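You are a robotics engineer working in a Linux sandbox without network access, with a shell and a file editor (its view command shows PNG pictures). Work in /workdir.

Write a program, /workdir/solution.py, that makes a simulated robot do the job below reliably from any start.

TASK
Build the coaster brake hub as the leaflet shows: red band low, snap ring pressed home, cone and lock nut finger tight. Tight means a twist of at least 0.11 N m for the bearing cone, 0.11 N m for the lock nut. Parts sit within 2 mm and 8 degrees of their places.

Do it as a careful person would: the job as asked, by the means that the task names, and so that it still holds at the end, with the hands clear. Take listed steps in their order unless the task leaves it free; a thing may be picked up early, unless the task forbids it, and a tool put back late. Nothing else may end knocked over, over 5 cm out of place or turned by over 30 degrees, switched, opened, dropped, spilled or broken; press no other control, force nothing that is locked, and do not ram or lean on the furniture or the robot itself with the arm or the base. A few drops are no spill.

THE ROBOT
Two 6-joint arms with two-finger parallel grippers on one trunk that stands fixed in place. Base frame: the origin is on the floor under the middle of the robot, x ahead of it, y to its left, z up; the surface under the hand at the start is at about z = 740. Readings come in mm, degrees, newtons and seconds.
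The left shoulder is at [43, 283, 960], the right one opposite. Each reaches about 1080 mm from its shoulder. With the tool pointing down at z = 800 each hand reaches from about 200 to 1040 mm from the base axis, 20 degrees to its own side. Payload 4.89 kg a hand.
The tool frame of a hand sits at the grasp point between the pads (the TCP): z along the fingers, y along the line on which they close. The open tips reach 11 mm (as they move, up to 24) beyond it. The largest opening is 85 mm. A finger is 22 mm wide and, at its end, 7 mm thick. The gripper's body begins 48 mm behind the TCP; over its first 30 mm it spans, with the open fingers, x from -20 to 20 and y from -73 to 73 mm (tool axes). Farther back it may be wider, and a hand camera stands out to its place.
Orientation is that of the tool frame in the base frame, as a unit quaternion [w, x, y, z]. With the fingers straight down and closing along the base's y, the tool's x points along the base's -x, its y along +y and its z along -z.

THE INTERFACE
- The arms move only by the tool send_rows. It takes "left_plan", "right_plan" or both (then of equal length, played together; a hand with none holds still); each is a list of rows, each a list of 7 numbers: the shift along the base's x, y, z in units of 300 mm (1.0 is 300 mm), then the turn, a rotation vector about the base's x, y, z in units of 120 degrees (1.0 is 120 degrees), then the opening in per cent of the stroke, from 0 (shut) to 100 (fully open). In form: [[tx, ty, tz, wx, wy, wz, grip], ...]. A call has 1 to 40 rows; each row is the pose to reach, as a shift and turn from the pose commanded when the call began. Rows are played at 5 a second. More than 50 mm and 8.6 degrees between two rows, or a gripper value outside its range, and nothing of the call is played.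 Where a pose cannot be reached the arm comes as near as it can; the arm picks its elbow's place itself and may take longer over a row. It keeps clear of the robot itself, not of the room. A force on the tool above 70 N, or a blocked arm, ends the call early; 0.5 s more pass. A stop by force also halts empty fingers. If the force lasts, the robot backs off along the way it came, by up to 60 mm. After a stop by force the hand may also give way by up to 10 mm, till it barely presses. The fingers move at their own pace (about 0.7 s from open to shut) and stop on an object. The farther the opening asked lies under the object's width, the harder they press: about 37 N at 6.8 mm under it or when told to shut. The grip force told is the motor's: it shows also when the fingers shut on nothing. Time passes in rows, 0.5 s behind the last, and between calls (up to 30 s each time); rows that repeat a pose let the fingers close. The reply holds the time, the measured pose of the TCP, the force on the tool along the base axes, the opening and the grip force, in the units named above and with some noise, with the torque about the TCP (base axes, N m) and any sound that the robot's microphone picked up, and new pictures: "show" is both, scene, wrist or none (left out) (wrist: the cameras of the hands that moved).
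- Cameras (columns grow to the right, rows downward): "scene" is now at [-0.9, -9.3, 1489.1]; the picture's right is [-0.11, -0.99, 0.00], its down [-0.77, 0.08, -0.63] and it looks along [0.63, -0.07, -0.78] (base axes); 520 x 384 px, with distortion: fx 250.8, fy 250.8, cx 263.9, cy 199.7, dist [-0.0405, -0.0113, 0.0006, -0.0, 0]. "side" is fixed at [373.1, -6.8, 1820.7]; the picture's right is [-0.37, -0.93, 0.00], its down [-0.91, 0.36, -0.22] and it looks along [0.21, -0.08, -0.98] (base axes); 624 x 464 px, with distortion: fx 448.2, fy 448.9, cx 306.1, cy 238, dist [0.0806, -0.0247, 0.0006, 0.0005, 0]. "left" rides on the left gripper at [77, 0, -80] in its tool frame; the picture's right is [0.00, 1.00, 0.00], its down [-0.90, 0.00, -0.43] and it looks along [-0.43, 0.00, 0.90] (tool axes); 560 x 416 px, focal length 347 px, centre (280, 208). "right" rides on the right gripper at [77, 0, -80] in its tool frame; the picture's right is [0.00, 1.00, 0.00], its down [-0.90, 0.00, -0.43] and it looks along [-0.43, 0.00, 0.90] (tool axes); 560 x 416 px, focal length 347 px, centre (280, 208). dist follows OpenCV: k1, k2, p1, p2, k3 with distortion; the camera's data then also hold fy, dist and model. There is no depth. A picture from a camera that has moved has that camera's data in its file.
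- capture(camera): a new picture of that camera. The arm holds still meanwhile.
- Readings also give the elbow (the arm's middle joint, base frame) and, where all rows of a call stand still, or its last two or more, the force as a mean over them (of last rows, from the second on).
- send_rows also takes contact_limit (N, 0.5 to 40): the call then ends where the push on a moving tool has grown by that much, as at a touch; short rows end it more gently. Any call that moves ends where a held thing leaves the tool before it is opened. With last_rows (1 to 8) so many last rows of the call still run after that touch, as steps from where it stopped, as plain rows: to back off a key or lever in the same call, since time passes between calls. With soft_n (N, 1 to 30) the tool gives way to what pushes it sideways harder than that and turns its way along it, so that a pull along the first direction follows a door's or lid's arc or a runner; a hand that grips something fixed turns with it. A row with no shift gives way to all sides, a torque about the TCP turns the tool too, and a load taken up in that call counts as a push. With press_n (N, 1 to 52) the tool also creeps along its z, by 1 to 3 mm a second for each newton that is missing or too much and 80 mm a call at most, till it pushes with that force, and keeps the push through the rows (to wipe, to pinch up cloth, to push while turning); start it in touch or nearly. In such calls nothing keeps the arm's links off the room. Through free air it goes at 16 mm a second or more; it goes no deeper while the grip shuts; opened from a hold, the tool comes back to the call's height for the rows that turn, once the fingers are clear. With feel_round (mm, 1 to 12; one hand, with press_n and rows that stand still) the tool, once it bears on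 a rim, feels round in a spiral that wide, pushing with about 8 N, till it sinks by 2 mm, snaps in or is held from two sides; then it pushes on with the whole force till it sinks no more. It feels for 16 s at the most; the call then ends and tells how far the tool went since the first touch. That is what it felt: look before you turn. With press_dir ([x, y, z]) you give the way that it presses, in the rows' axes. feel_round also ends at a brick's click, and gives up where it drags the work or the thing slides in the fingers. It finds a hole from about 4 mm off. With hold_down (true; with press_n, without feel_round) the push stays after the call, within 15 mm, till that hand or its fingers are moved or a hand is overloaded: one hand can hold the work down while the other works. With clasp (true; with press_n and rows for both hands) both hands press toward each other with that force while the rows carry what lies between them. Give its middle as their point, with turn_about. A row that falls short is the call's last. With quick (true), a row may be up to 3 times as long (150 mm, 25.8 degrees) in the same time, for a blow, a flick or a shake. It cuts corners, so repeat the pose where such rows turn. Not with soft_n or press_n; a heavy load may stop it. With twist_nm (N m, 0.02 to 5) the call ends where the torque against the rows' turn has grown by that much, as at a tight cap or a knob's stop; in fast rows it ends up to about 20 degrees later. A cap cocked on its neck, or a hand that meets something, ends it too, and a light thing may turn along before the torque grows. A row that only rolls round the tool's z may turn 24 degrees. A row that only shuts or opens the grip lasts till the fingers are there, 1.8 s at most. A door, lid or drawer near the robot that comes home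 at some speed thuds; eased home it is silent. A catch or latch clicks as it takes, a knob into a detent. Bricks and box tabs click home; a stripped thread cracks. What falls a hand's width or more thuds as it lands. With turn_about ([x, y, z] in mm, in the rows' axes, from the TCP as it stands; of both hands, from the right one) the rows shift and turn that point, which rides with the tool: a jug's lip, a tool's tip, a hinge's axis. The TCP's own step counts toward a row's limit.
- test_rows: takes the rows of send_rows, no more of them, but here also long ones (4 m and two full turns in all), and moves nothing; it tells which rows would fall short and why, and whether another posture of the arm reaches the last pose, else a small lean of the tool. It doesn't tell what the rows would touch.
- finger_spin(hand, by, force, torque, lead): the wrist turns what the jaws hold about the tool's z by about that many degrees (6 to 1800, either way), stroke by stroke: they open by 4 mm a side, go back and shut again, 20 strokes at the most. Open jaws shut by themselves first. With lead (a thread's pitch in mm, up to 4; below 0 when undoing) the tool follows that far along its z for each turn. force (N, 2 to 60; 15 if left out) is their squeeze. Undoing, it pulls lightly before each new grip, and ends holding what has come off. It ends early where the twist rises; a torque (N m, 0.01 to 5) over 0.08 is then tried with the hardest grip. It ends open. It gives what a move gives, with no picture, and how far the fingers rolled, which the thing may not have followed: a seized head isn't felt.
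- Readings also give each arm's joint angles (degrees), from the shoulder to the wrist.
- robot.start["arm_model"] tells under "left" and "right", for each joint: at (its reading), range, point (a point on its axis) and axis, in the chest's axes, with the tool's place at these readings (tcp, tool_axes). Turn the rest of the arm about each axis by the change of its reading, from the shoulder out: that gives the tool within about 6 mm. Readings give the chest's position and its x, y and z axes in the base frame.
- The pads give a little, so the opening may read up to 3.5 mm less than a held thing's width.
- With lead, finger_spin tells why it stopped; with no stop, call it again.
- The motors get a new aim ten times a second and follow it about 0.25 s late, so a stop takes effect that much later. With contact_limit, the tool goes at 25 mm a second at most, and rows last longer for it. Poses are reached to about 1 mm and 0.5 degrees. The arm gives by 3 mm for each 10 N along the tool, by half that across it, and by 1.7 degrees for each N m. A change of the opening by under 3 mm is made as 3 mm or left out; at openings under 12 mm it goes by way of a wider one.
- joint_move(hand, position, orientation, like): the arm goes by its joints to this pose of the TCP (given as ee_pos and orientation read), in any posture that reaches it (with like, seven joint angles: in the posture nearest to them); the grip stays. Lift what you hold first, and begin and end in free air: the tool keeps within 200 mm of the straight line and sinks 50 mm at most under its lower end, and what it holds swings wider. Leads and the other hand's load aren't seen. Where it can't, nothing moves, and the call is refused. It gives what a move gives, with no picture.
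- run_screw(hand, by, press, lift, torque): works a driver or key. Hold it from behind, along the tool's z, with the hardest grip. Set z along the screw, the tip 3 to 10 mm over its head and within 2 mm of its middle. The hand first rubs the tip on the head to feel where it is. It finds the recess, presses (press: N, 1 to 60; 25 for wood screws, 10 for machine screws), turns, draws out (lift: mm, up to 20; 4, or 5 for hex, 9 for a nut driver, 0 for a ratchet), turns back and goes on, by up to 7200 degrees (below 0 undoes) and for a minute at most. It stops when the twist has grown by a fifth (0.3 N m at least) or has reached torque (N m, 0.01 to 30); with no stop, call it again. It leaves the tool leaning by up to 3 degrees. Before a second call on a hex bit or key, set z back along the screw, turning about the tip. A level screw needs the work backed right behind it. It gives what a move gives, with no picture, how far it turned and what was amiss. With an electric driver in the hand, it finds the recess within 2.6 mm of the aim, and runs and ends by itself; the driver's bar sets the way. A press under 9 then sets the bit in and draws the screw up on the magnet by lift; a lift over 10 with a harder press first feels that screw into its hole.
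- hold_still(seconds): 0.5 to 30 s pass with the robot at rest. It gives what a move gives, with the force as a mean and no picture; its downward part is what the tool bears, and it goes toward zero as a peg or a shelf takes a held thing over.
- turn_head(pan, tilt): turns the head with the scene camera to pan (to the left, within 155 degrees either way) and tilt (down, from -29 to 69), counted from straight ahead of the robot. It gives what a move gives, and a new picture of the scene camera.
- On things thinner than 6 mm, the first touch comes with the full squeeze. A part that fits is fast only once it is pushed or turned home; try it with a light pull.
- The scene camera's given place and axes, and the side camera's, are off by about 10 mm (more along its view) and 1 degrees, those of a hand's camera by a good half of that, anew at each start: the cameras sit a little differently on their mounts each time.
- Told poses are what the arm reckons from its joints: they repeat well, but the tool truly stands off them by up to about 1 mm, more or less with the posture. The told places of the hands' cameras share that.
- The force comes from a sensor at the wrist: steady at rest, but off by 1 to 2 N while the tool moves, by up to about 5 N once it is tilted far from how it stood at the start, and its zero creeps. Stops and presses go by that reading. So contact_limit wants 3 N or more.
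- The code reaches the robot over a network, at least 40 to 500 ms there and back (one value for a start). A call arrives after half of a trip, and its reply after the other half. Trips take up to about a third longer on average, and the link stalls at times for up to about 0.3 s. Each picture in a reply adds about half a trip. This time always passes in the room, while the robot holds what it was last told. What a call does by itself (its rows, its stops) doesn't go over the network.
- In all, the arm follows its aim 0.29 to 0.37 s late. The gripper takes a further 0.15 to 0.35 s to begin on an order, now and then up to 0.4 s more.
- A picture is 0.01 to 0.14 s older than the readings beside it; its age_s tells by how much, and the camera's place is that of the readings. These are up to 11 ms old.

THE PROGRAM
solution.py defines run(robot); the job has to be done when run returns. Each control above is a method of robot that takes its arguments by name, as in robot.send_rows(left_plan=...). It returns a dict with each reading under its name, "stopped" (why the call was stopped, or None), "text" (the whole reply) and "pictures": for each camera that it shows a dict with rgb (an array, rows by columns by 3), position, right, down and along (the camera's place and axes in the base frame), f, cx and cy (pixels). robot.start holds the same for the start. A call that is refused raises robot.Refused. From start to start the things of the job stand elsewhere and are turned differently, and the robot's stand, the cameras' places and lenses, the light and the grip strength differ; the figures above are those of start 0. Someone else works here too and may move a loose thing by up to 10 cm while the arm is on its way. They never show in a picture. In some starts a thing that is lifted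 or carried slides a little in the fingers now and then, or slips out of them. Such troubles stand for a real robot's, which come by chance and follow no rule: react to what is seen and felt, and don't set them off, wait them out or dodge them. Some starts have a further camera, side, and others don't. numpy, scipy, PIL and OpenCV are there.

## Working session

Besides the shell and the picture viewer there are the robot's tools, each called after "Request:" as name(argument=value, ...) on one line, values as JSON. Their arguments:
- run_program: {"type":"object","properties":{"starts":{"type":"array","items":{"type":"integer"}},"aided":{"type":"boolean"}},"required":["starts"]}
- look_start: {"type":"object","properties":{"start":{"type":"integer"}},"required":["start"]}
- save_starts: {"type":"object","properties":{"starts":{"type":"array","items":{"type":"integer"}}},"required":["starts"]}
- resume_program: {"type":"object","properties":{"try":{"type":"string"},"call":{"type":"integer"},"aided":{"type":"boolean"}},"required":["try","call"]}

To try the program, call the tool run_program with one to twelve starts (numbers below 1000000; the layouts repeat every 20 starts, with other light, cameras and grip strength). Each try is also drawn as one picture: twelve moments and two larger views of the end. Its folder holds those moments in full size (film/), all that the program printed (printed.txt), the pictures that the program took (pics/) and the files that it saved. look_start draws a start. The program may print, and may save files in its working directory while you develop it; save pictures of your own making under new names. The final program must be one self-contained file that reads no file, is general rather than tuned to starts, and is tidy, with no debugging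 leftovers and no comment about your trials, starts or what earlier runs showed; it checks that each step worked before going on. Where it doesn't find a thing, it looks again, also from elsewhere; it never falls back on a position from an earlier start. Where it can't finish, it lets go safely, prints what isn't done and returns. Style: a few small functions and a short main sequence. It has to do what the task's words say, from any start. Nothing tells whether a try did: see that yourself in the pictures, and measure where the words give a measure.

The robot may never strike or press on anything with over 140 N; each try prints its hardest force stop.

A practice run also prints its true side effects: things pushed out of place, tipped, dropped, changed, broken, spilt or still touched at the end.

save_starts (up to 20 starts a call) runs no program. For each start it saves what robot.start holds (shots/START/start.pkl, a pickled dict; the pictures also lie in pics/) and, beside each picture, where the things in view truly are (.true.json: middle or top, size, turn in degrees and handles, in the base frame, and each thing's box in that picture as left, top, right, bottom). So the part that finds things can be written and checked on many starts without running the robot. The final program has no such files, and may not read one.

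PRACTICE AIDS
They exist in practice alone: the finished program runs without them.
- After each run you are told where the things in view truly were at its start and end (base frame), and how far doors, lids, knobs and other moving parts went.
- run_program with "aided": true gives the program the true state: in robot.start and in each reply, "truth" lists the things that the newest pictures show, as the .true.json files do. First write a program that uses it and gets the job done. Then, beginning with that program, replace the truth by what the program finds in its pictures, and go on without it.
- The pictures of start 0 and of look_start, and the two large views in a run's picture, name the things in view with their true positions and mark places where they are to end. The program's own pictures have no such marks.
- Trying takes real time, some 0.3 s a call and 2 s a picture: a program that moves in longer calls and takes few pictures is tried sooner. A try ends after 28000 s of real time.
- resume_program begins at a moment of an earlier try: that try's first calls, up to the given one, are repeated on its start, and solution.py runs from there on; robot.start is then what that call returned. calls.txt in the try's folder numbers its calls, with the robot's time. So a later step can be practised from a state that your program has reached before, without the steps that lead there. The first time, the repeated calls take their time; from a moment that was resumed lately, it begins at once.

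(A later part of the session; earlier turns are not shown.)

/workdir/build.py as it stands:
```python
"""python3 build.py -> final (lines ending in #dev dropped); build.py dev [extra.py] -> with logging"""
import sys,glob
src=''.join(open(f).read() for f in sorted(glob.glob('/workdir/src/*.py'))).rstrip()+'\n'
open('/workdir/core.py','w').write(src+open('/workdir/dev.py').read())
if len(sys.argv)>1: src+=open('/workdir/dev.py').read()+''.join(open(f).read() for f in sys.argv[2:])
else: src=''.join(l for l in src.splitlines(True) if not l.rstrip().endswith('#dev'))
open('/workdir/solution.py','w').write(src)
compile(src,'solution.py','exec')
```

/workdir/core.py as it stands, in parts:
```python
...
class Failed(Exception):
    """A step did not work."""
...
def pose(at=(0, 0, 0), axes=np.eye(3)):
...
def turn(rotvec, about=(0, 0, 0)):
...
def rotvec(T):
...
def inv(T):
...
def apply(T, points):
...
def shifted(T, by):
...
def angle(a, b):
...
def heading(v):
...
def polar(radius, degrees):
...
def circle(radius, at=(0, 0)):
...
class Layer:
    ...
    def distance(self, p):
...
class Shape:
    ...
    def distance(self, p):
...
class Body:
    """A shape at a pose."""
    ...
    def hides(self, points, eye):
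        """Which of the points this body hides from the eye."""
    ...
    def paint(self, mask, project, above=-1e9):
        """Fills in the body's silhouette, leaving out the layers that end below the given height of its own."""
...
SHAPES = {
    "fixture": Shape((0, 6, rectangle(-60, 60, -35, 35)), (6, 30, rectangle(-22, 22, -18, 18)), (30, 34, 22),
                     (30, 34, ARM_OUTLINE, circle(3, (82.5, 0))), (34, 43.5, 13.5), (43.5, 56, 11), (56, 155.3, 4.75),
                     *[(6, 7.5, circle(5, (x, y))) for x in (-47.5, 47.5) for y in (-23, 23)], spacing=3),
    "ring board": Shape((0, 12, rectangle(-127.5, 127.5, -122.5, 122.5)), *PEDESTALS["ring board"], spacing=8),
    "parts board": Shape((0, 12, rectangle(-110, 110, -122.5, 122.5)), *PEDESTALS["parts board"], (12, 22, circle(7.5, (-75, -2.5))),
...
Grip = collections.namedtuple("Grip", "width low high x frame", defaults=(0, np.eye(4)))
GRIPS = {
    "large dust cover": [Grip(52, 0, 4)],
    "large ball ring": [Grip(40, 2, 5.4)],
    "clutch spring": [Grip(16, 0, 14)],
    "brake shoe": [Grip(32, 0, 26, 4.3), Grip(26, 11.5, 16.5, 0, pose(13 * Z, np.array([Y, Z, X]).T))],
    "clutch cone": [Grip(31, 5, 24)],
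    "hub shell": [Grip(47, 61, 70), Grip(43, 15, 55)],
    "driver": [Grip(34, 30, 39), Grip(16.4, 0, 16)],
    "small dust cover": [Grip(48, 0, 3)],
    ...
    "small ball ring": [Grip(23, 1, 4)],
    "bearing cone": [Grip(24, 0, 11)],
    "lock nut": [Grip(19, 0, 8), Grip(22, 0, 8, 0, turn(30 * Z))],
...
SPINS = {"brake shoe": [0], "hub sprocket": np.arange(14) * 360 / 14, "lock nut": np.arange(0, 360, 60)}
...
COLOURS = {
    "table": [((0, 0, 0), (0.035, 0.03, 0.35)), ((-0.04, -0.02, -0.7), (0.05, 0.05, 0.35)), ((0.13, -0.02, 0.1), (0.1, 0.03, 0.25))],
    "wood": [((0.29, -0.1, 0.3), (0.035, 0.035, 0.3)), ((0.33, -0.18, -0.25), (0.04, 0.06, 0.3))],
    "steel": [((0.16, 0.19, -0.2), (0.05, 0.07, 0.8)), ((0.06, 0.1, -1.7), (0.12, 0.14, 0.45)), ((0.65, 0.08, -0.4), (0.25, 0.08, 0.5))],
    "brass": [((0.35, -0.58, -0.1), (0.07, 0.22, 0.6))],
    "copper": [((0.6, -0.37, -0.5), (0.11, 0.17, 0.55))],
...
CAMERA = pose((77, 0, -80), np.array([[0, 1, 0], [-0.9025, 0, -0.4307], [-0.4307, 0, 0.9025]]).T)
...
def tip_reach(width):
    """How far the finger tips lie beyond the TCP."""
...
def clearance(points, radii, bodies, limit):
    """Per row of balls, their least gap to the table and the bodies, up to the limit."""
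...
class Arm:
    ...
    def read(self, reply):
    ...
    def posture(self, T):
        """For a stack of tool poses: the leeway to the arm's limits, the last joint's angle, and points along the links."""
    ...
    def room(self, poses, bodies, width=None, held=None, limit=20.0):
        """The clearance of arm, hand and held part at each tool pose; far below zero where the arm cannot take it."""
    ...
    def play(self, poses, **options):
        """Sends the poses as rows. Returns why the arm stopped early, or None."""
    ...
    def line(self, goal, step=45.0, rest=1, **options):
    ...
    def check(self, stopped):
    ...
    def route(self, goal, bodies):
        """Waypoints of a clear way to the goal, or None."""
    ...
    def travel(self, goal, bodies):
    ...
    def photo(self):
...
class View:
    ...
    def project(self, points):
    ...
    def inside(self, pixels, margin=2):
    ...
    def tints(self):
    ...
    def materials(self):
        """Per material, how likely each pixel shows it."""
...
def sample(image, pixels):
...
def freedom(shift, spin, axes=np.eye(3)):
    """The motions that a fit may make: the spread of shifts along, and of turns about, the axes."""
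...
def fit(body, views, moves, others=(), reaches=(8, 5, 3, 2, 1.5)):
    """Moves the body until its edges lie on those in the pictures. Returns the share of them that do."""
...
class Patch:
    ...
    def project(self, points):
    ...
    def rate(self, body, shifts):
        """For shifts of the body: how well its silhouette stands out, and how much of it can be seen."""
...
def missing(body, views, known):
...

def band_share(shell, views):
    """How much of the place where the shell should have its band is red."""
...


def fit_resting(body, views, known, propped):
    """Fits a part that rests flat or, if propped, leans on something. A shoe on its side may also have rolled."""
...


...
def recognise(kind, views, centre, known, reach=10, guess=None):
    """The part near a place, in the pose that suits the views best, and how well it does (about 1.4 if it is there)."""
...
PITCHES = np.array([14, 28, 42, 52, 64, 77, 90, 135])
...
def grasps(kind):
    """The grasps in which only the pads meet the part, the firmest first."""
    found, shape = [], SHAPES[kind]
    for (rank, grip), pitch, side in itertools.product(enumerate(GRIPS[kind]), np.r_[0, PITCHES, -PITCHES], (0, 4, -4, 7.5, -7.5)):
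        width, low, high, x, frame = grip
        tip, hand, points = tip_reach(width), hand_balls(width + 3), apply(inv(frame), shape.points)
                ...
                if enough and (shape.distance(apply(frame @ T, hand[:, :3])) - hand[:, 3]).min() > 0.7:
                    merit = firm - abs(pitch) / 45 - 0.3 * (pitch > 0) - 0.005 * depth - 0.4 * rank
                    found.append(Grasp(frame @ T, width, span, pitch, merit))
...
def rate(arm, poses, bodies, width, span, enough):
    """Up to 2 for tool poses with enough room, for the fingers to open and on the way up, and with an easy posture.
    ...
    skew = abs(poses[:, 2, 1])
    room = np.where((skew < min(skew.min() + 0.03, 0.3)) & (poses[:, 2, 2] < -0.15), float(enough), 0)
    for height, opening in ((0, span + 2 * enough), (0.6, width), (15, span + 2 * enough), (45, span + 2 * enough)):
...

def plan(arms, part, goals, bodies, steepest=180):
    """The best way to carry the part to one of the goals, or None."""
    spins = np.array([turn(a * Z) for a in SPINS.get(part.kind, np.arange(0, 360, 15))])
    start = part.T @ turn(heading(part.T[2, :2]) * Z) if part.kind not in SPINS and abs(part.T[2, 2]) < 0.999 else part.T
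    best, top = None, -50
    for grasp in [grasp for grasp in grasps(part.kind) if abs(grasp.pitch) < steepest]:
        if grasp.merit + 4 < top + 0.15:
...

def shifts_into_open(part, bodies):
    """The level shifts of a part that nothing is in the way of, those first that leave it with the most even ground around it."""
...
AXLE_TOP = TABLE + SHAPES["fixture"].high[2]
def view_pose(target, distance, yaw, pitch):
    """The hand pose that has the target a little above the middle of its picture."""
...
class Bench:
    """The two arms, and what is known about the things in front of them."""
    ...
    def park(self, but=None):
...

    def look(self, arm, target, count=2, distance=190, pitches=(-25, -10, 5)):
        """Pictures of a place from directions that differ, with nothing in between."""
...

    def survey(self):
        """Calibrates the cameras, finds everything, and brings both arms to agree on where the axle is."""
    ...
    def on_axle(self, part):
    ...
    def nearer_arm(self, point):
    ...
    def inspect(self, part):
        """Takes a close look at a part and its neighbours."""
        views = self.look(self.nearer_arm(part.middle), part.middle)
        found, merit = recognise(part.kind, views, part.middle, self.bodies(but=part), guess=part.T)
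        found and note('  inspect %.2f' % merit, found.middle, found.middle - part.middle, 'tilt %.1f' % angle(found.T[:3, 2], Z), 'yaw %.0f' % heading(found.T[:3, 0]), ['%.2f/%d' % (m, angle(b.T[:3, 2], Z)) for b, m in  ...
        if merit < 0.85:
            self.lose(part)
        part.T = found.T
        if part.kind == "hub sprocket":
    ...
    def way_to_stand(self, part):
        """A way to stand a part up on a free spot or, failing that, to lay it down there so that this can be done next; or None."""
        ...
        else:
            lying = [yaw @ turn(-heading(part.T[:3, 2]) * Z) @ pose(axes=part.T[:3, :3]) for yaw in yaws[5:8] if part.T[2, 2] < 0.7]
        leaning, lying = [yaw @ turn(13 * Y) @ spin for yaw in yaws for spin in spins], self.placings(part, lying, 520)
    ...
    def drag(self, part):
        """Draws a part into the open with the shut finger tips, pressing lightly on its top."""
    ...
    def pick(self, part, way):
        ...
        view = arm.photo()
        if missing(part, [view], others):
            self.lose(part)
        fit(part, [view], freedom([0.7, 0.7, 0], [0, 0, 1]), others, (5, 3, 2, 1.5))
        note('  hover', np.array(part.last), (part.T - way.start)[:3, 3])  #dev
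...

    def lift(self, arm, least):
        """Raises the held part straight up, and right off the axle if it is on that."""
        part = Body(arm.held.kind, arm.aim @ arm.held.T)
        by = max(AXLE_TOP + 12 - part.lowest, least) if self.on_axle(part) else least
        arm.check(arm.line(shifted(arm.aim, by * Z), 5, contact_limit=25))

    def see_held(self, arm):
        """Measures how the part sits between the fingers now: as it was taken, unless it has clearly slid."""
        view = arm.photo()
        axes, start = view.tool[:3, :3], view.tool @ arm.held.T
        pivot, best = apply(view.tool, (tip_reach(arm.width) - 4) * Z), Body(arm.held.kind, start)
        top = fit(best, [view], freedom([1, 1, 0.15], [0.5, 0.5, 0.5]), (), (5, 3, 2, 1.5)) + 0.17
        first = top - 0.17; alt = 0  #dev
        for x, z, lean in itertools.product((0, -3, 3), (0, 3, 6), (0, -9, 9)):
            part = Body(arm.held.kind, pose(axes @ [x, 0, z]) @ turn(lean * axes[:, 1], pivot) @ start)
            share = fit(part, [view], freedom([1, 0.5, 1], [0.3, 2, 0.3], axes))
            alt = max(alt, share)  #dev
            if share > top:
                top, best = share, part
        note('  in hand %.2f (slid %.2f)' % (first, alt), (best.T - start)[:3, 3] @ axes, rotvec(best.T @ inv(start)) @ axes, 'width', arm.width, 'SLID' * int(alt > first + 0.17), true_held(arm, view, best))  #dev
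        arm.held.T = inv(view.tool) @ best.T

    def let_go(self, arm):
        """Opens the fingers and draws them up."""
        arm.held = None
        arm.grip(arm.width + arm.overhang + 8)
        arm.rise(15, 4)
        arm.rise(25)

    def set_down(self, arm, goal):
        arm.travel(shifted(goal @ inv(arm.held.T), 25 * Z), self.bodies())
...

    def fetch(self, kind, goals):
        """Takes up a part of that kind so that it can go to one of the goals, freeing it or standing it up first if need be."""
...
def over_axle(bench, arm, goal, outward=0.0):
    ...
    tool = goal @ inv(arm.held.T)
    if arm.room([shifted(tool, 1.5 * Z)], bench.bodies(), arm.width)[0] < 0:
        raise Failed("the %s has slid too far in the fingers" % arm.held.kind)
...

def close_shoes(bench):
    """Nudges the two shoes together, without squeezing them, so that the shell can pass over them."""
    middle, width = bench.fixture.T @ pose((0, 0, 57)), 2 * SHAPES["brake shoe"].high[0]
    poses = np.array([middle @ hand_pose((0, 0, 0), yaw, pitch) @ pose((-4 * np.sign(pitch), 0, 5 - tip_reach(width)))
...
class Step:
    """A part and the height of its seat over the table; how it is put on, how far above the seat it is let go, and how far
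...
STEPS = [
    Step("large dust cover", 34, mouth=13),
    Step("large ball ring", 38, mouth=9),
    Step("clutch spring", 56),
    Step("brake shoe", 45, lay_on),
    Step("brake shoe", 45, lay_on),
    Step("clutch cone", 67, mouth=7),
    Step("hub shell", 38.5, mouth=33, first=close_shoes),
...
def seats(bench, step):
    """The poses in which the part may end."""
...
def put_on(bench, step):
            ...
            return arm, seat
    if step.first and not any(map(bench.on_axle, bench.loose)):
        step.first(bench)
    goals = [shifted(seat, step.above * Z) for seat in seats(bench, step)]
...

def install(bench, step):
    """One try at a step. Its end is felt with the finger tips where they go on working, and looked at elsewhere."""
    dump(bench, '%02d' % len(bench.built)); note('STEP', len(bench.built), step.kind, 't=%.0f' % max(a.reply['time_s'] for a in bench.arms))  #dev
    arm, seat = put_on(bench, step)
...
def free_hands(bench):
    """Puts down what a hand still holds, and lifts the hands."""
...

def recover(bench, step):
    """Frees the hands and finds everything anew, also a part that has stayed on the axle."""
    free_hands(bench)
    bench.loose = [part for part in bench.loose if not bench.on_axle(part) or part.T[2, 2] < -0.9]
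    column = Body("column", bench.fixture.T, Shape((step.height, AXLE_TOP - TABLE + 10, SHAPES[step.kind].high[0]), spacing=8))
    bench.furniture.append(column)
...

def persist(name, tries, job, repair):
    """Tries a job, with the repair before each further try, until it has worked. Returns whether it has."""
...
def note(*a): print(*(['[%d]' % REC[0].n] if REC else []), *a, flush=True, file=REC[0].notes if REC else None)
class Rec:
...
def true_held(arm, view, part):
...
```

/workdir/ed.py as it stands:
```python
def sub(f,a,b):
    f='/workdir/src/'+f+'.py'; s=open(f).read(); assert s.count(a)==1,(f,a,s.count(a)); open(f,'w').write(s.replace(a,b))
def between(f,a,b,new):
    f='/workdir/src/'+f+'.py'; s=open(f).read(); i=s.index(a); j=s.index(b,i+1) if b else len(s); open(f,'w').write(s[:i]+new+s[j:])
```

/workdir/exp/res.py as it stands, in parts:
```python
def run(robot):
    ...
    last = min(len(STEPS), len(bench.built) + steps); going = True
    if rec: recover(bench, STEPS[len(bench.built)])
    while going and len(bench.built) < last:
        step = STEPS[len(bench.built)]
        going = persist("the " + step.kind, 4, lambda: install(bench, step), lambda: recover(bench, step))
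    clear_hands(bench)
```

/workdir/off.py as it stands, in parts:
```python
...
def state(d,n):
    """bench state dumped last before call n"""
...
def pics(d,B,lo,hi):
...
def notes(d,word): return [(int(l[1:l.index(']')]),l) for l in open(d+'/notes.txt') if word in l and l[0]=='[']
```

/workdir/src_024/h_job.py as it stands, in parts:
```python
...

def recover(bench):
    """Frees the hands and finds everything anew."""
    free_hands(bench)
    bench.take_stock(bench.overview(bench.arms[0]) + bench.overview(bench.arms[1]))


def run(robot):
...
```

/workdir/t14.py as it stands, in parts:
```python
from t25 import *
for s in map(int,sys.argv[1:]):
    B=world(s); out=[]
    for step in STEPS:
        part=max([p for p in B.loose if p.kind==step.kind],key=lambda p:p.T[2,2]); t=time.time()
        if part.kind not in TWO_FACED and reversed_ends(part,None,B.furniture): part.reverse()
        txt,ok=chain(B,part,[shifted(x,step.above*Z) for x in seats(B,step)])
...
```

View /workdir/v/m.png

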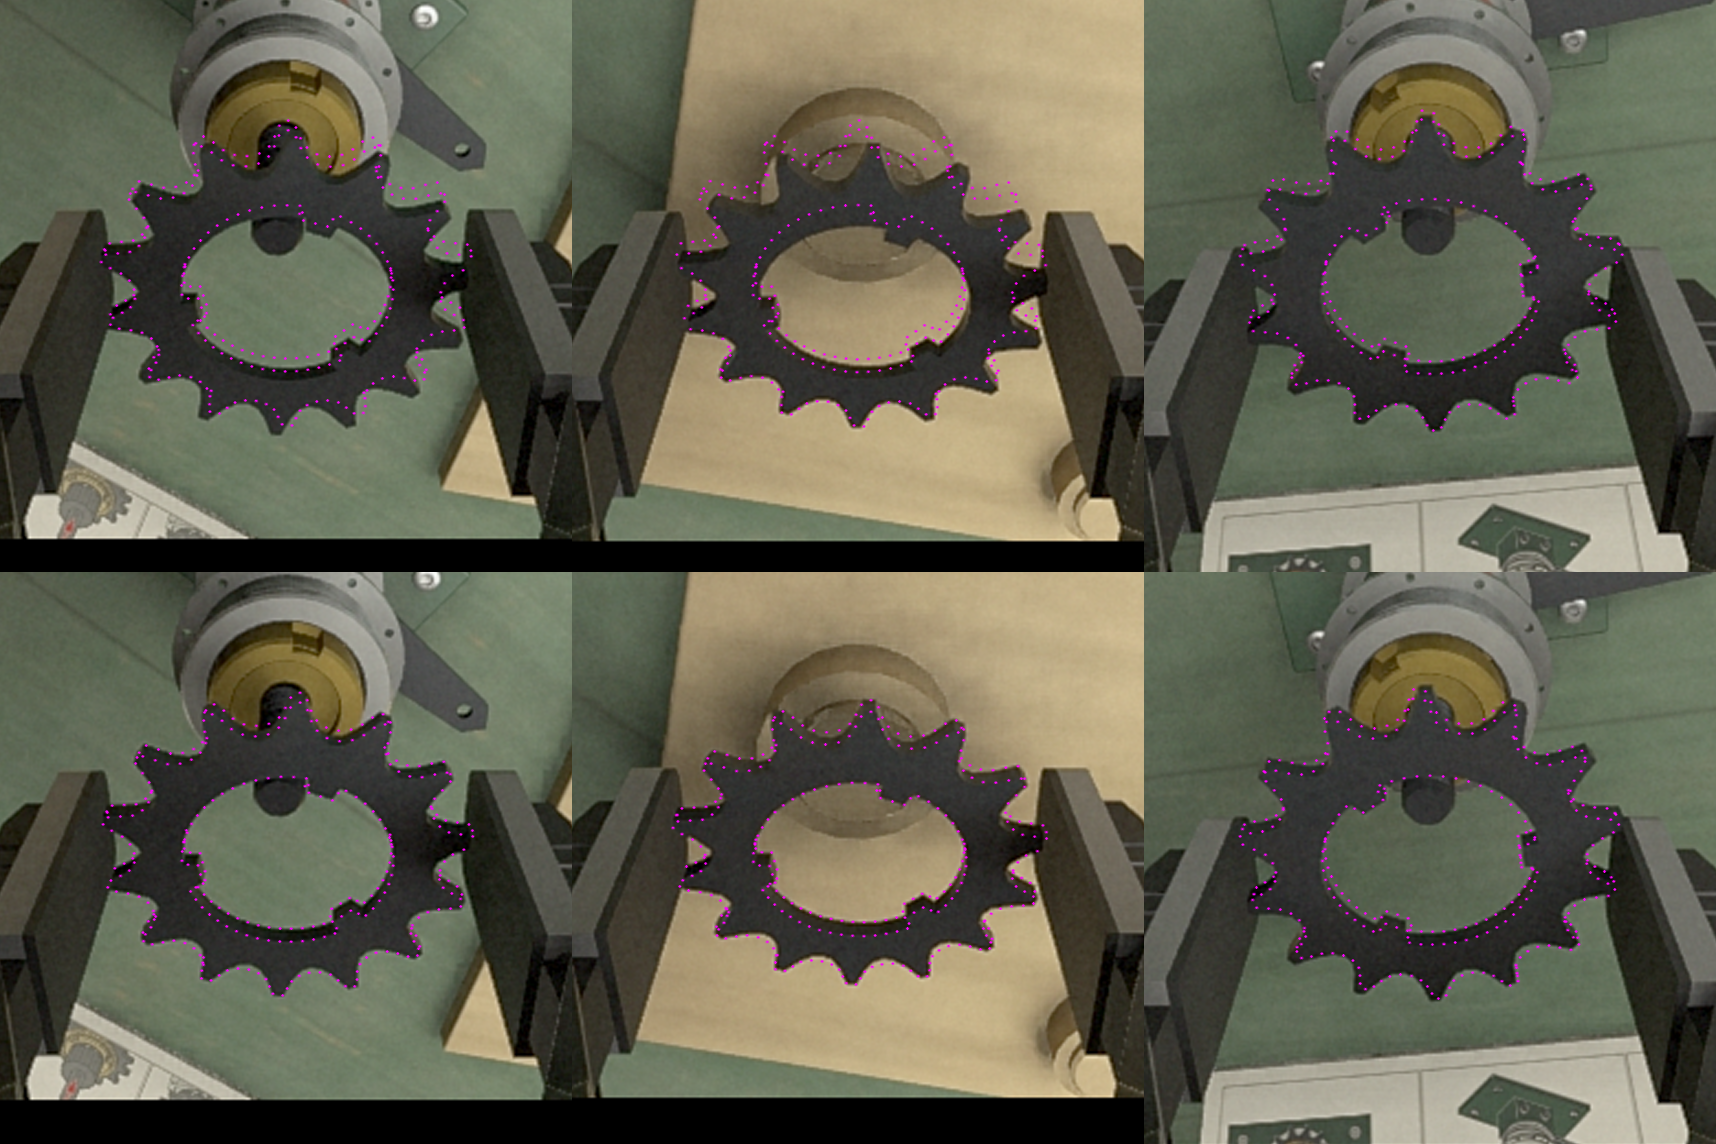

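```bash
cd /workdir
cat runs/03[2-9]*/notes.txt runs/04*/notes.txt | grep -o 'inspect [0-9.]*' | awk '{printf "%.1f\n",$2}' | sort | uniq -c | tr '\n' ';'; grep -E 'inspect (0\.[7-9]|1\.[01])' runs/03[2-9]*/notes.txt runs/04*/notes.txt | cut -c1-190
```

```text
      3 0.0;      1 0.1;      1 0.2;      1 0.5;      1 0.6;      1 0.9;      1 1.0;      7 1.1;     14 1.2;     25 1.3;     70 1.4;     82 1.5;     68 1.6;     30 1.7;      4 1.8;runs/032_start1/notes.txt:[331]   inspect 1.15 [681.42  -5.75 749.  ] [ 1.31 -0.22  0.  ] tilt 0.0 yaw -1 ['1.13/0', '1.10/14', '1.09/12', '1.08/13']
runs/032_start1/notes.txt:[382]   inspect 1.17 [681.26  -5.61 749.  ] [-0.15  0.14  0.  ] tilt 0.0 yaw -2 ['1.13/0', '1.09/6', '1.08/13', '1.08/12']
runs/032_start1/notes.txt:[434]   inspect 1.18 [681.75  -6.05 749.  ] [ 0.48 -0.43  0.  ] tilt 0.0 yaw -2 ['1.12/0', '1.12/7', '1.10/13', '1.01/14']
runs/032_start1/notes.txt:[484]   inspect 1.17 [681.32  -5.62 749.  ] [-0.43  0.42  0.  ] tilt 0.0 yaw -3 ['1.15/0', '1.12/7', '1.10/13', '1.05/15']
runs/032_start1/notes.txt:[536]   inspect 1.18 [682.12  -5.98 749.  ] [ 0.8  -0.36  0.  ] tilt 0.0 yaw -4 ['1.13/0', '1.13/7', '1.09/13', '1.04/14']
runs/032_start1/notes.txt:[589]   inspect 1.18 [681.46  -5.97 749.  ] [-0.66  0.01  0.  ] tilt 0.0 yaw -4 ['1.15/10', '1.13/0', '1.11/13', '1.10/12']
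runs/032_start12/notes.txt:[359]   inspect 1.12 [743.71 151.93 766.26] [-0.82 -0.5   0.  ] tilt 22.5 yaw -42 ['0.98/15', '0.96/19', '0.92/14', '0.92/33']
runs/032_start12/notes.txt:[411]   inspect 1.14 [743.48 152.02 766.26] [-0.24  0.1   0.  ] tilt 22.5 yaw -40 ['1.03/16', '1.03/22', '0.96/13', '0.93/32']
runs/032_start12/notes.txt:[464]   inspect 1.18 [743.42 152.11 766.26] [-0.05  0.09  0.  ] tilt 22.5 yaw -38 ['1.07/19', '1.07/19', '0.91/16', '0.91/33']
runs/032_start12/notes.txt:[519]   inspect 1.15 [743.39 152.04 766.26] [-0.04 -0.08  0.  ] tilt 22.5 yaw -37 ['1.06/22', '1.01/18', '0.96/14', '0.93/32']
runs/032_start12/notes.txt:[569]   inspect 1.17 [743.34 151.92 766.26] [-0.05 -0.11  0.  ] tilt 22.5 yaw -35 ['1.06/21', '0.96/18', '0.95/13', '0.93/33']
runs/032_start12/notes.txt:[620]   inspect 1.13 [743.34 152.03 766.26] [0.01 0.11 0.  ] tilt 22.5 yaw -31 ['1.01/20', '1.00/18', '0.98/13', '0.97/32']
runs/032_start2/notes.txt:[338]   inspect 1.18 [755.72  21.32 778.68] [0.13 0.53 0.  ] tilt 9.3 yaw -42 ['1.05/9', '1.02/9', '0.86/0', '0.82/179']
runs/032_start6/notes.txt:[130]   inspect 1.19 [ 852.81 -305.07  747.  ] [ 0.99 -0.47  0.  ] tilt 0.0 yaw 0 ['1.18/4', '1.15/0', '1.10/7', '1.09/11']
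runs/035_start1/notes.txt:[331]   inspect 1.15 [681.46  -5.7  749.  ] [ 1.35 -0.17  0.  ] tilt 0.0 yaw -0 ['1.14/0', '1.11/13', '1.07/14', '0.91/16']
runs/035_start1/notes.txt:[393]   inspect 1.13 [690.63  -5.37 743.  ] [0.26 0.29 0.  ] tilt 0.0 yaw 3 ['1.11/11', '1.09/10', '1.09/0', '1.08/0']
runs/043_start15/notes.txt:[511]   inspect 0.87 [968.95  23.62 755.82] [2.22 4.55 0.  ] tilt 65.0 yaw 164 ['0.86/65', '0.85/65', '0.83/0', '0.81/179']
runs/043_start15/notes.txt:[571]   inspect 0.98 [968.51  33.97 760.  ] [-0.4  10.08  4.18] tilt 0.0 yaw 6 ['0.94/65', '0.90/12', '0.87/12', '0.86/179']
```

```bash
cd /workdir; cp -r src src_043; cat > e8.py <<'E'
from ed import *
# end grips
sub('b_kit','''GRIPS = {
''','''ENDWISE = {kind: pose(shape.middle[2] * Z, np.array([Y, Z, X]).T) for kind, shape in SHAPES.items()}
GRIPS = {
''')
sub('b_kit','[Grip(16, 0, 14)]','[Grip(16, 0, 14), Grip(14, 0, 7.5, 0, ENDWISE["clutch spring"])]')
sub('b_kit','Grip(26, 11.5, 16.5, 0, pose(13 * Z, np.array([Y, Z, X]).T))','Grip(26, 11.5, 16.5, 0, ENDWISE["brake shoe"])')
sub('b_kit','[Grip(31, 5, 24)]','[Grip(31, 5, 24), Grip(24, 0, 11, 0, ENDWISE["clutch cone"])]')
sub('b_kit','Grip(43, 15, 55)]','Grip(43, 15, 55), Grip(70, 10, 23.4, 0, ENDWISE["hub shell"])]')
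sub('b_kit','Grip(16.4, 0, 16)]','Grip(16.4, 0, 16), Grip(40.5, 0, 8.2, 0, ENDWISE["driver"])]')
sub('b_kit','[Grip(24, 0, 11)]','[Grip(24, 0, 11), Grip(11, 0, 12, 0, ENDWISE["bearing cone"])]')
sub('f_plan','''    found, shape = [], SHAPES[kind]
    for (rank, grip), pitch, side in itertools.product(enumerate(GRIPS[kind]), np.r_[0, PITCHES, -PITCHES], (0, 4, -4, 7.5, -7.5)):
''','''    found, shape, sides = [], SHAPES[kind], (0,) if kind == "hub sprocket" else (0, 4, -4, 7.5, -7.5)
    for (rank, grip), pitch, side in itertools.product(enumerate(GRIPS[kind]), np.r_[0, PITCHES, -PITCHES], sides):
''')
sub('f_plan','- 0.005 * depth - 0.4 * rank','- 0.005 * depth - 0.01 * abs(side) - 0.4 * rank')
sub('f_plan','skew.min() + 0.03, 0.3)','skew.min() + 0.03, 0.45)')
sub('f_plan','''def shifts_into_open(''','''def way_out(arm, bodies):
    """The level shift after which the held part rises without brushing anything."""
    points, best, top = apply(arm.aim @ arm.held.T, arm.held.shape.points), 0 * X, -9
    for length, way in [(0, 0), *itertools.product((4, 8, 14, 22), range(0, 360, 30))]:
        shift = np.r_[polar(length, way), 0]
        path = np.array([s * shift + 2.5 * Z for s in (0, 0.3, 0.6, 1)] + [shift + height * Z for height in range(6, 43, 4)])
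        gaps = clearance(points + path[:, None], np.zeros(len(points)), bodies, 4)
        merit = gaps[4:].min() - length / 15
        if merit > top and gaps[:4].min() > min(gaps[0], 1) - 0.3 and (
                not length or arm.room([shifted(arm.aim, by) for by in path], bodies, arm.width).min() > 0.5):
            best, top = shift, merit
    return best


def shifts_into_open(''')
# look
between('g_bench','    def look(self','    def survey','''    def look(self, arm, target, count=2, distance=190, pitches=(-25, -10, 5, 20), yaws=range(-120, 121, 30)):
        """Pictures of a place from directions that differ, with nothing in between."""
        self.park(but=arm)
        bodies, views = self.bodies(), []
        poses = [view_pose(target, distance + back, yaw, pitch) for back in (0, 35, 80) for pitch in pitches for yaw in yaws]
        gaps = np.minimum(arm.room(poses, bodies), arm.room(poses, bodies, 70))
        poses = [T for T, gap in zip(poses, gaps) if gap > 10 and T[2, 3] > 850]
        eyes = np.array([(T @ CAMERA)[:3, 3] for T in poses]).reshape(-1, 3)
        around = target + np.c_[polar(12, np.arange(0, 360, 60)), np.zeros(6)]
        others = [body for body in bodies if body.distance(target[None])[0] > 12 and body.kind != "leaflet"]
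        hidden = np.array([sum(body.hides(around, eye).mean() for body in others) for eye in eyes])
        for _ in range(count):
            spread = np.min([angle(eyes - target, view.eye - target) for view in views], 0) if views else -angle(eyes - target, Z) / 2
            effort = np.array([np.linalg.norm(rotvec(T @ inv(arm.aim))) for T in poses])
            merit = 1.5 * np.minimum(spread, 30) - effort / 6 - np.linalg.norm(eyes - target, axis=1) / 4 - 60 * hidden
            merit -= 50 * (bool(views) & (spread < 10))
            goal = next((poses[k] for k in np.argsort(-merit)[:8] if arm.route(poses[k], bodies)), None)
            if goal is None:
                raise Failed("the %s arm finds no place to look from" % arm.side)
            arm.travel(goal, bodies)
            views.append(arm.photo())
        return views

'''.replace(' and body.kind != "leaflet"',''))
sub('g_bench','''guess=part.T)
        found and note''','''guess=part.T)
        if 0.4 < merit < 1.1:
            views += self.look(self.nearer_arm(found.middle), found.middle, 3, 220)
            found, merit = recognise(part.kind, views, found.middle, self.bodies(but=part), 24, part.T)
        found and note''')
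sub('g_bench','''        if missing(part, [view], others):
''','''        if missing(part, [view], others):
            del arm.tried[-2:]
''')
between('g_bench','    def lift(','    def let_go','''    def lift(self, arm, least):
        """Raises the held part: right off the axle if it is on that, else clear of what stands beside it."""
        part = Body(arm.held.kind, arm.aim @ arm.held.T)
        if self.on_axle(part):
            least = max(AXLE_TOP + 12 - part.lowest, least)
        else:
            shift = way_out(arm, self.bodies())
            if shift.any():
                note('  way out', shift)  #dev
                arm.check(arm.play([shifted(arm.aim, s * shift + 2.5 * Z) for s in (0, 0, 0.3, 0.6, 1, 1)], contact_limit=25))
        arm.check(arm.line(shifted(arm.aim, least * Z), 5, contact_limit=25))

    def see_held(self, arm):
        """Measures how the part sits between the fingers now: as it was taken, unless it has clearly slid."""
        view = arm.photo()
        axes, start = view.tool[:3, :3], view.tool @ arm.held.T
        pivot, best = apply(view.tool, (tip_reach(arm.width) - 4) * Z), Body(arm.held.kind, start)
        top = fit(best, [view], freedom([1, 1, 0.15], [0.5, 0.5, 0.5]), (), (5, 3, 2, 1.5)) + 0.17
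        first = top - 0.17; alt = 0  #dev
        toothed = arm.held.kind == "hub sprocket"
        for x, z, lean, spin in itertools.product((0, -3, 3), (0, 3, 6), (0, -9, 9), (0, -4, 4) if toothed else (0,)):
            part = Body(arm.held.kind, pose(axes @ [x, 0, z]) @ turn(lean * axes[:, 1], pivot) @ start @ turn(spin * Z))
            share = fit(part, [view], freedom([1, 0.5, 1], [2, 2, 2] if toothed else [0.3, 2, 0.3], axes))
            alt = max(alt, share)  #dev
            if share > top:
                top, best = share, part
        note('  in hand %.2f (slid %.2f)' % (first, alt), (best.T - start)[:3, 3] @ axes, rotvec(best.T @ inv(start)) @ axes, 'width', arm.width, 'SLID' * int(alt > first + 0.17), true_held(arm, view, best))  #dev
        arm.held.T = inv(view.tool) @ best.T

''')
between('g_bench','    def fetch(',None,'''    def rearrange(self, part):
        """One move toward having the part stand upright in the open."""
        way = self.way_to_stand(part)
        if way:
            self.pick(part, way)
            self.set_down(way.arm, way.goal)
            del way.arm.tried[-2:]
        elif self.on_axle(part):
            raise Failed("the %s cannot be taken off the axle" % part.kind)
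        else:
            self.drag(part)

    def fetch(self, kind, goals):
        """Takes up a part of that kind so that it can go to one of the goals, freeing it or standing it up first if need be."""
        for _ in range(7):
            parts = [part for part in self.loose if part.kind == kind]
            if not parts:
                raise Failed("no %s is to be seen" % kind)
            part = max(parts, key=lambda part: part.T[2, 2] + 3 * self.on_axle(part))
            if not self.on_axle(part):
                self.inspect(part)
            way = plan(self.arms, part, goals, self.bodies(but=part), 45) if part.T[2, 2] > 0.9 else None
            if way:
                self.pick(part, way)
                return way
            self.rearrange(part)
        raise Failed("the %s does not stay upright" % kind)
''')
sub('h_job','arm.width)[0] < 0:','arm.width)[0] < -1:')
# shoes
between('e_find','def band_share(','def fit_resting','''def pixels_of(points, views, covers):
    """Each view that shows some of the points, with the pixels at which it does."""
    for view in views:
        hidden = np.any([cover.hides(points, view.eye) for cover in (*covers, *view.fingers)], 0)
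        seen = view.inside(view.project(points)) & ~hidden
        if seen.any():
            yield view, view.project(points[seen])


def band_share(shell, views):
    """How much of the place where the shell should have its band is red."""
    reds = [0]
    for view, pixels in pixels_of(apply(shell.T, np.c_[circle(21.6), np.full(60, 25)]), views, [shell]):
        tint = sample(view.tints() - view.arm.table_tint, pixels)
        reds.extend((tint[:, 0] > 0.4) & (tint[:, 1] > -0.15))
    return np.mean(reds)


def copper_share(shoe, views, bodies):
    """How much of the place where a shoe should have its back is copper."""
    back = apply(shoe.T, [(*polar(16.6, way), height) for way in range(-65, 66, 5) for height in range(6, 23, 4)])
    return np.mean(np.concatenate([[1]] + [sample(view.materials["copper"], pixels) for view, pixels in pixels_of(back, views, bodies)]))


''')
sub('h_job','''def close_shoes(bench):
    """Nudges the two shoes together, without squeezing them, so that the shell can pass over them."""
''','''def check_shoes(bench):
    """The shoes stand loose until the shell is over them. If one has been knocked off, the job goes back to it."""
    middle, along = apply(bench.fixture.T, 58 * Z), heading(bench.fixture.T[:3, 0])
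    views = bench.look(bench.nearer_arm(middle), middle, 2, 160, (10, 25), along + np.array([-15, 15, 165, 195]))
    shares = {part: copper_share(part, views, bench.bodies()) for part in bench.built if part.kind == "brake shoe"}
    note('  shoes', np.array([*shares.values()]))  #dev
    if min(shares.values()) < 0.3:
        bench.loose += [part for part in bench.built if part.kind == "clutch cone"]
        bench.built = [part for part in bench.built if part.kind != "clutch cone" and shares.get(part, 1) >= 0.3]
        raise Failed("a brake shoe has been knocked off")


def close_shoes(bench):
    """Nudges the two shoes together, without squeezing them, so that the shell can pass over them."""
    check_shoes(bench)
''')
sub('h_job','Step("clutch cone", 67, mouth=7)','Step("clutch cone", 67, mouth=7, first=check_shoes)')
sub('h_job','''    if step.first and not any(map(bench.on_axle, bench.loose)):
''','''    for part in [part for part in bench.loose if bench.on_axle(part) and part.kind != step.kind]:
        bench.rearrange(part)
    if step.first and not any(map(bench.on_axle, bench.loose)):
''')
sub('h_job','''def install(bench, step):
    """One try at a step. Its end is felt with the finger tips where they go on working, and looked at elsewhere."""
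''','''def install(bench):
    """One try at the next step. Its end is felt with the finger tips where they go on working, and looked at elsewhere."""
    step = STEPS[len(bench.built)]
''')
sub('h_job','''def recover(bench, step):
    """Frees the hands and finds everything anew, also a part that has stayed on the axle."""
    free_hands(bench)
    bench.loose = [part for part in bench.loose if not bench.on_axle(part) or part.T[2, 2] < -0.9]
''','''def recover(bench):
    """Frees the hands and finds everything anew, also a part that has stayed on the axle."""
    step = STEPS[len(bench.built)]
    free_hands(bench)
    bench.loose = [part for part in bench.loose if not bench.on_axle(part) or part.kind != step.kind or part.T[2, 2] < -0.9]
''')
between('h_job','def persist(',None,'''def persist(bench, job, repair, tries):
    """Tries a job, with the repair before each further try, until it has worked. Returns whether it has."""
    for attempt in range(tries):
        try:
            if attempt:
                repair(bench)
            job(bench)
            return True
        except (Failed, ValueError) as trouble:
            print("Trouble: %s." % trouble)
            note("TROUBLE", trouble)  #dev
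            if isinstance(trouble, ValueError): import traceback; note(traceback.format_exc())  #dev
    return False


def run(robot):
    robot = Rec(robot)  #dev
    bench = Bench(robot)
    going = persist(bench, Bench.survey, free_hands, 3)
    for _ in range(2 * len(STEPS)):
        going = going and len(bench.built) < len(STEPS) and persist(bench, install, recover, 10)
    persist(bench, clear_hands, let_all_go, 3)
    left = [step.kind for step in STEPS[len(bench.built):]]
    print("Not done: %s." % ", ".join(left) if left else "The hub is built.")
''')
s=open('res.py').read()
s=s.replace('''    if rec: recover(bench, STEPS[len(bench.built)])
    while going and len(bench.built) < last:
        step = STEPS[len(bench.built)]
        going = persist("the " + step.kind, 4, lambda: install(bench, step), lambda: recover(bench, step))
''','''    if rec: recover(bench)
    while going and len(bench.built) < last:
        going = persist(bench, install, recover, 4)
''')
open('res.py','w').write(s)
E
python3 e8.py; python3 build.py dev; cat > t33.py <<'E'
from t25 import *
# shoes: copper share in the check views of steps 4, 5
for d in sorted(glob.glob('runs/04[23]_*')):
    N=[n for n,l in notes(d,'STEP 6')]
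    if not N: continue
    B=state(d,N[0]); V=pics(d,B,N[0]-8,N[0]); shoes=[b for b in B.built if b.kind=='brake shoe']
    print(d,len(V),['%.2f (%d)'%(copper_share(s,V,B.bodies()),sum(len(p) for _,p in pixels_of(apply(s.T, [(*polar(16.6, way), height) for way in range(-65, 66, 5) for height in range(6, 23, 4)]),V,B.bodies()))) for s in shoes], '%.0f'%heading(B.fixture.T[:3,0]))
d='runs/043_start16'; B=state(d,252); arm=B.arms[0]; v0=pics(d,B,256,256)[0]
part=[p for p in B.loose if p.kind=='clutch cone'][0]
arm.aim=shifted(v0.tool,-40*Z); arm.opening=23; arm.width=30.7; arm.held=Body('clutch cone',inv(arm.aim)@part.T); B.loose.remove(part)
t=time.time(); print(way_out(arm,B.bodies()),time.time()-t)
d='runs/043_start15'; B=state(d,700); part=[p for p in B.loose if p.kind=='driver'][0]; t=time.time()
for a in B.arms: a.tried=[]
print(part.middle,chain(B,part,seats(B,STEPS[8])),time.time()-t)
E
python3 t33.py
```

```text
runs/042_start0 2 ['0.42 (242)', '0.18 (12)'] 90
runs/042_start3 2 ['0.68 (270)', '1.00 (0)'] 90
runs/043_start11 2 ['0.76 (254)', '0.08 (12)'] 90
runs/043_start14 2 ['0.08 (12)', '0.57 (254)'] 90
runs/043_start15 2 ['0.48 (221)', '0.32 (46)'] 90
runs/043_start16 2 ['0.08 (11)', '0.91 (252)'] 90
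runs/043_start7 2 ['1.00 (0)', '0.53 (270)'] 90
runs/043_start8 2 ['0.73 (261)', '0.09 (10)'] 90
[-0. -4.  0.] 0.2210075855255127
[966.04  37.54 755.82] ('<drag 65 tilt 28><r-14 w34 65->0 tool 51/14>r0', True) 22.56045436859131
```

```bash
cd /workdir; cat > t33.py <<'E'
from t25 import *
for d in sorted(glob.glob('runs/04[23]_*')):
    N=[n for n,l in notes(d,'STEP 6')]
    if not N: continue
    B=state(d,N[0]); V=pics(d,B,N[0]-8,N[0]); shoes=[b for b in B.built if b.kind=='brake shoe']
    for s in shoes:
        P=apply(s.T, [(*polar(16.6, way), height) for way in range(-65, 66, 5) for height in range(6, 23, 4)])
        L=list(pixels_of(P,V,B.bodies()))
        if not L: continue
        t=np.concatenate([sample(v.tints()-v.arm.table_tint,p) for v,p in L])
        print(d,len(t),{k:round(float(np.concatenate([sample(v.materials[k],p) for v,p in L]).mean()),2) for k in COLOURS},np.percentile(t,[10,50,90],0).T.round(2).tolist())
d='runs/043_start15'; B=state(d,700); part=[p for p in B.loose if p.kind=='driver'][0]; t=time.time()
for a in B.arms: a.tried=[]
G=[g for g in grasps('driver') if g.width>40]; print(len(G),collections.Counter(int(g.pitch) for g in G)); print(B.furniture[3].T)
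spins = np.array([turn(a * Z) for a in np.arange(0, 360, 15)]); start=part.T @ turn(heading(part.T[2, :2]) * Z)
for g in G[:12]:
    P=start@spins@g.T
    print(g.pitch,inv(g.T)[:3,3],g.span,[ (rate(a,P,B.bodies(part),g.width,g.span,4.5).max().round(1), a.posture(P[P[:,2,2]<-0.3])[0].max().round(), a.room(P,B.bodies(part),g.span+9).max().round(1)) for a in B.arms])
E
python3 t33.py | sed 's/np.float64//g'
```

```text
runs/042_start0 242 {'table': 0.04, 'wood': 0.37, 'steel': 0.09, 'brass': 0.08, 'copper': 0.42} [[0.31, 0.42, 0.53], [-0.52, -0.2, 0.0], [-1.09, -0.76, -0.45]]
runs/042_start0 12 {'table': 0.15, 'wood': 0.24, 'steel': 0.35, 'brass': 0.15, 'copper': 0.11} [[0.16, 0.27, 0.41], [-0.21, -0.16, -0.05], [-1.39, -1.13, -0.85]]
runs/042_start3 270 {'table': 0.02, 'wood': 0.14, 'steel': 0.11, 'brass': 0.05, 'copper': 0.68} [[0.3, 0.52, 0.59], [-0.47, -0.3, -0.0], [-0.97, -0.65, -0.43]]
runs/043_start11 254 {'table': 0.01, 'wood': 0.12, 'steel': 0.06, 'brass': 0.05, 'copper': 0.76} [[0.42, 0.53, 0.62], [-0.64, -0.31, -0.11], [-1.11, -0.72, -0.43]]
runs/043_start11 12 {'table': 0.58, 'wood': 0.01, 'steel': 0.4, 'brass': 0.01, 'copper': 0.0} [[-0.02, 0.04, 0.28], [-0.05, -0.02, 0.06], [-1.72, -0.46, -0.15]]
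runs/043_start14 12 {'table': 0.54, 'wood': 0.0, 'steel': 0.45, 'brass': 0.0, 'copper': 0.0} [[0.01, 0.07, 0.19], [-0.0, 0.01, 0.16], [-1.51, -0.58, -0.18]]
runs/043_start14 254 {'table': 0.05, 'wood': 0.17, 'steel': 0.17, 'brass': 0.05, 'copper': 0.56} [[0.3, 0.49, 0.6], [-0.58, -0.22, 0.06], [-1.14, -0.69, -0.32]]
runs/043_start15 221 {'table': 0.1, 'wood': 0.13, 'steel': 0.25, 'brass': 0.04, 'copper': 0.48} [[0.14, 0.46, 0.59], [-0.49, -0.16, 0.11], [-1.06, -0.65, -0.4]]
runs/043_start15 46 {'table': 0.04, 'wood': 0.41, 'steel': 0.14, 'brass': 0.1, 'copper': 0.3} [[0.24, 0.35, 0.5], [-0.37, -0.15, -0.09], [-1.29, -1.02, -0.82]]
runs/043_start16 11 {'table': 0.54, 'wood': 0.0, 'steel': 0.46, 'brass': 0.0, 'copper': 0.0} [[-0.02, 0.01, 0.15], [-0.02, 0.03, 0.19], [-1.24, -0.29, -0.19]]
runs/043_start16 252 {'table': 0.0, 'wood': 0.03, 'steel': 0.03, 'brass': 0.03, 'copper': 0.9} [[0.47, 0.6, 0.64], [-0.55, -0.38, -0.2], [-0.98, -0.75, -0.15]]
runs/043_start7 270 {'table': 0.03, 'wood': 0.17, 'steel': 0.23, 'brass': 0.05, 'copper': 0.53} [[0.25, 0.47, 0.6], [-0.52, -0.19, 0.11], [-1.01, -0.72, -0.39]]
runs/043_start8 261 {'table': 0.02, 'wood': 0.16, 'steel': 0.05, 'brass': 0.05, 'copper': 0.72} [[0.41, 0.52, 0.59], [-0.51, -0.26, -0.1], [-0.98, -0.62, -0.25]]
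runs/043_start8 10 {'table': 0.67, 'wood': 0.0, 'steel': 0.33, 'brass': 0.0, 'copper': 0.0} [[-0.03, 0.0, 0.18], [-0.02, -0.0, 0.15], [-2.25, -0.4, -0.37]]
620 Counter({-14: 52, 14: 52, 0: 50, -28: 46, 28: 46, -42: 44, 42: 44, -52: 31, 52: 31, -135: 31, 135: 31, -64: 30, 64: 30, -77: 27, 77: 27, -90: 24, 90: 24})
[[  1.    -0.     0.03 984.  ]
 [  0.03   0.    -1.    27.  ]
 [  0.     1.     0.   740.  ]
 [  0.     0.     0.     1.  ]]
0 [  0.   -20.    21.58] 40.5 [((-3.1), (18.0), (0.7)), ((-99.0), (-3.0), (-87.9))]
0 [  0.   -20.    19.18] 40.5 [((-99.0), (19.0), (-1.4)), ((-99.0), (-3.0), (-88.5))]
0 [ -4.   -20.    21.58] 40.5 [((-2.9), (19.0), (1.6)), ((-99.0), (-3.0), (-84.4))]
0 [  4.   -20.    21.58] 40.5 [((-99.0), (18.0), (-0.3)), ((-99.0), (-3.0), (-91.5))]
0 [ -4.   -20.    19.18] 40.5 [((-99.0), (19.0), (-0.5)), ((-99.0), (-3.0), (-85.0))]
0 [  4.   -20.    19.18] 40.5 [((-99.0), (18.0), (-2.4)), ((-99.0), (-3.0), (-92.0))]
0 [  0.   -20.    22.18] 40.5 [((-3.0), (18.0), (1.2)), ((-99.0), (-3.0), (-87.8))]
0 [ -4.   -20.    22.18] 40.5 [((-2.8), (19.0), (2.1)), ((-99.0), (-3.0), (-84.3))]
0 [  4.   -20.    22.18] 40.5 [((-99.0), (18.0), (0.3)), ((-99.0), (-3.0), (-91.3))]
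0 [  0.   -20.    23.08] 40.5 [((-2.8), (18.0), (2.0)), ((-99.0), (-3.0), (-87.6))]
0 [ -4.   -20.    23.08] 40.5 [((-2.6), (19.0), (2.9)), ((-99.0), (-3.0), (-84.1))]
0 [  4.   -20.    23.08] 40.5 [((-3.0), (18.0), (1.1)), ((-99.0), (-3.0), (-91.1))]
```

```bash
cd /workdir; cat > e9.py <<'E'
from ed import *
sub('f_plan','''def plan(arms''','''def unspun(part):
    """The part's pose; a round part that is tilted is turned about its axis so that its y axis lies level."""
    return part.T @ turn(heading(part.T[2, :2]) * Z) if part.kind not in SPINS and abs(part.T[2, 2]) < 0.999 else part.T


def plan(arms''')
sub('f_plan','''    start = part.T @ turn(heading(part.T[2, :2]) * Z) if part.kind not in SPINS and abs(part.T[2, 2]) < 0.999 else part.T
    best, top = None, -50
''','''    start, best, top = unspun(part), None, -50
''')
sub('g_bench','pose(axes=part.T[:3, :3]) for yaw in yaws[5:8]','pose(axes=unspun(part)[:3, :3]) for yaw in yaws[5:8]')
between('e_find','def copper_share(','def fit_resting','''def copper_share(shoe, views, bodies):
    """How much of the place where a shoe should have its back shows neither steel nor paint."""
    back, bare = apply(shoe.T, [(*polar(16.6, way), height) for way in range(-65, 66, 5) for height in range(6, 23, 4)]), [0]
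    for view, pixels in pixels_of(back, views, bodies):
        bare.extend(sample(view.materials["steel"] + view.materials["table"], pixels))
    return 1 - np.mean(bare)


''')
sub('h_job','min(shares.values()) < 0.3','min(shares.values()) < 0.35')
sub('h_job','shares.get(part, 1) >= 0.3]','shares.get(part, 1) >= 0.35]')
E
python3 e9.py; python3 build.py dev; cat > t33.py <<'E'
from t25 import *
d='runs/043_start15'; B=state(d,700); part=[p for p in B.loose if p.kind=='driver'][0]; t=time.time()
for a in B.arms: a.tried=[]
print(part.middle,chain(B,part,seats(B,STEPS[8])),time.time()-t)
E
python3 t33.py; (python3 t14.py 20 21 22 23 24 25 26 27 28 29 > /tmp/a.txt & python3 t14.py 30 31 32 33 34 35 36 37 38 39 > /tmp/b.txt; wait); cat /tmp/a.txt /tmp/b.txt
```

```text
[966.04  37.54 755.82] ('<l0 w40 65->65 tool 38/38><l-28 w34 65->0 tool 37/28>l0', True) 24.98326325416565
20 r-28 r-28 r-28 r-14 r-14 r-28 r0 r0 r0 l0 r0 l0 r0 r0 r0
21 l-28 l-28 r-28 r28 r14 r-28 r0 l0 <l28 w34 65->0 tool 37/28>r0 l0 l0 l0 l0 r0 r0
22 l-28 l-28 <r-42 w16 90->0 tool 48/42>r-28 r-14 r-14 r0 l0 l0 l0 l0 l0 l0 l0 r0 r0
23 r-28 l-28 r-28 r-28 r-14 r-28 r0 l0 r0 l0 l0 l0 l0 r0 r0
24 l-28 l-28 <r-42 w16 90->0 tool 48/42>r-28 r-28 r-14 <r42 w31 89->0 tool 48/42>l-28 r0 l0 r0 l0 l0 l0 l0 r0 r0
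25 l-28 l-28 r-28 r-28 r-14 r-28 r0 l0 r0 l0 l0 l0 l0 r0 r0
26 l-28 l-28 r-28 <r-64 w32 90->0 tool 27/64>l-14 <drag 45 tilt 0><r42 w26 89->89 tool 38/62><r-42 w32 90->0 tool 48/42>l-14(17s) r-28 r0 l0 l0 l0 l0 l0 l0 l0 r0
27 r-28 r-28 r-14 r-14 r-14 r-28 r0 r0 r0 r0 r0 r0 r0 r-42 r0
28 r-28 l-28 r-28 r-28 <r42 w32 89->0 tool 48/42>r-14 r-28 r0 l0 r0 l0 l0 l0 l0 r0 r0
29 l-28 l-28 l-28 l-14 r-14 l-28 <r-42 w47 89->0 tool 48/42>r0 l0 r0 l0 l0 l0 l0 r0 r0
30 l-28 l-28 l-28 l-14 <r-42 w32 89->0 tool 48/42>l-14 l-28 l0 l0 r0 l0 l0 l0 l0 r0 r0
31 r-28 r-28 r-28 r-28 l-14 r0 r0 r0 r0 l0 r0 l0 r0 r0 r0
32 l-28 l-28 r-28 r-28 r-14 r-28 r0 l0 r0 l0 l0 l0 l0 r0 r0
33 l-28 l-28 l-28 r-28 <r52 w26 90->89 tool 52/52><r-42 w32 90->0 tool 48/42>l-14 r-28 r0 l0 r0 l0 l0 l0 l0 r0 r0
34 l-28 l-28 r-28 r-28 r-14 r0 r0 l0 r0 l0 l0 l0 l0 r0 r0
35 l-28 l-28 r-28 r-14 l-14 r-28 r0 l0 r-14 l0 l0 l0 l0 l0 r0
36 l-28 l-28 r-28 l-14 <r77 w32 90->90 tool 15/15><r-42 w32 89->0 tool 48/42>l-14 l-28 l0 l0 r0 l0 l0 l0 l0 r0 r0
37 l-28 l-28 r-28 r28 r-14 r0 r0 l0 r0 l0 l0 l0 l0 r0 r0
38 l-28 l-28 r-28 r-28 r-14 r-28 r0 l0 r0 l0 l0 l0 l0 r-28 r0
39 r-28 l-28 r-28 r-14 <r-42 w32 89->0 tool 47/42>l-14 r-28 <r-90 w43 89->13 tool 0/77>r0(19s) l0 r0 l0 r0 l0 l0 r0 r0
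```

```bash
cd /workdir; python3 res.py 043_start16:288:1 043_start15:626:1
```

```text
043_start16 call 288 685.6 06_0288.pkl
043_start15 call 626 1219.4 08_0626.pkl
```

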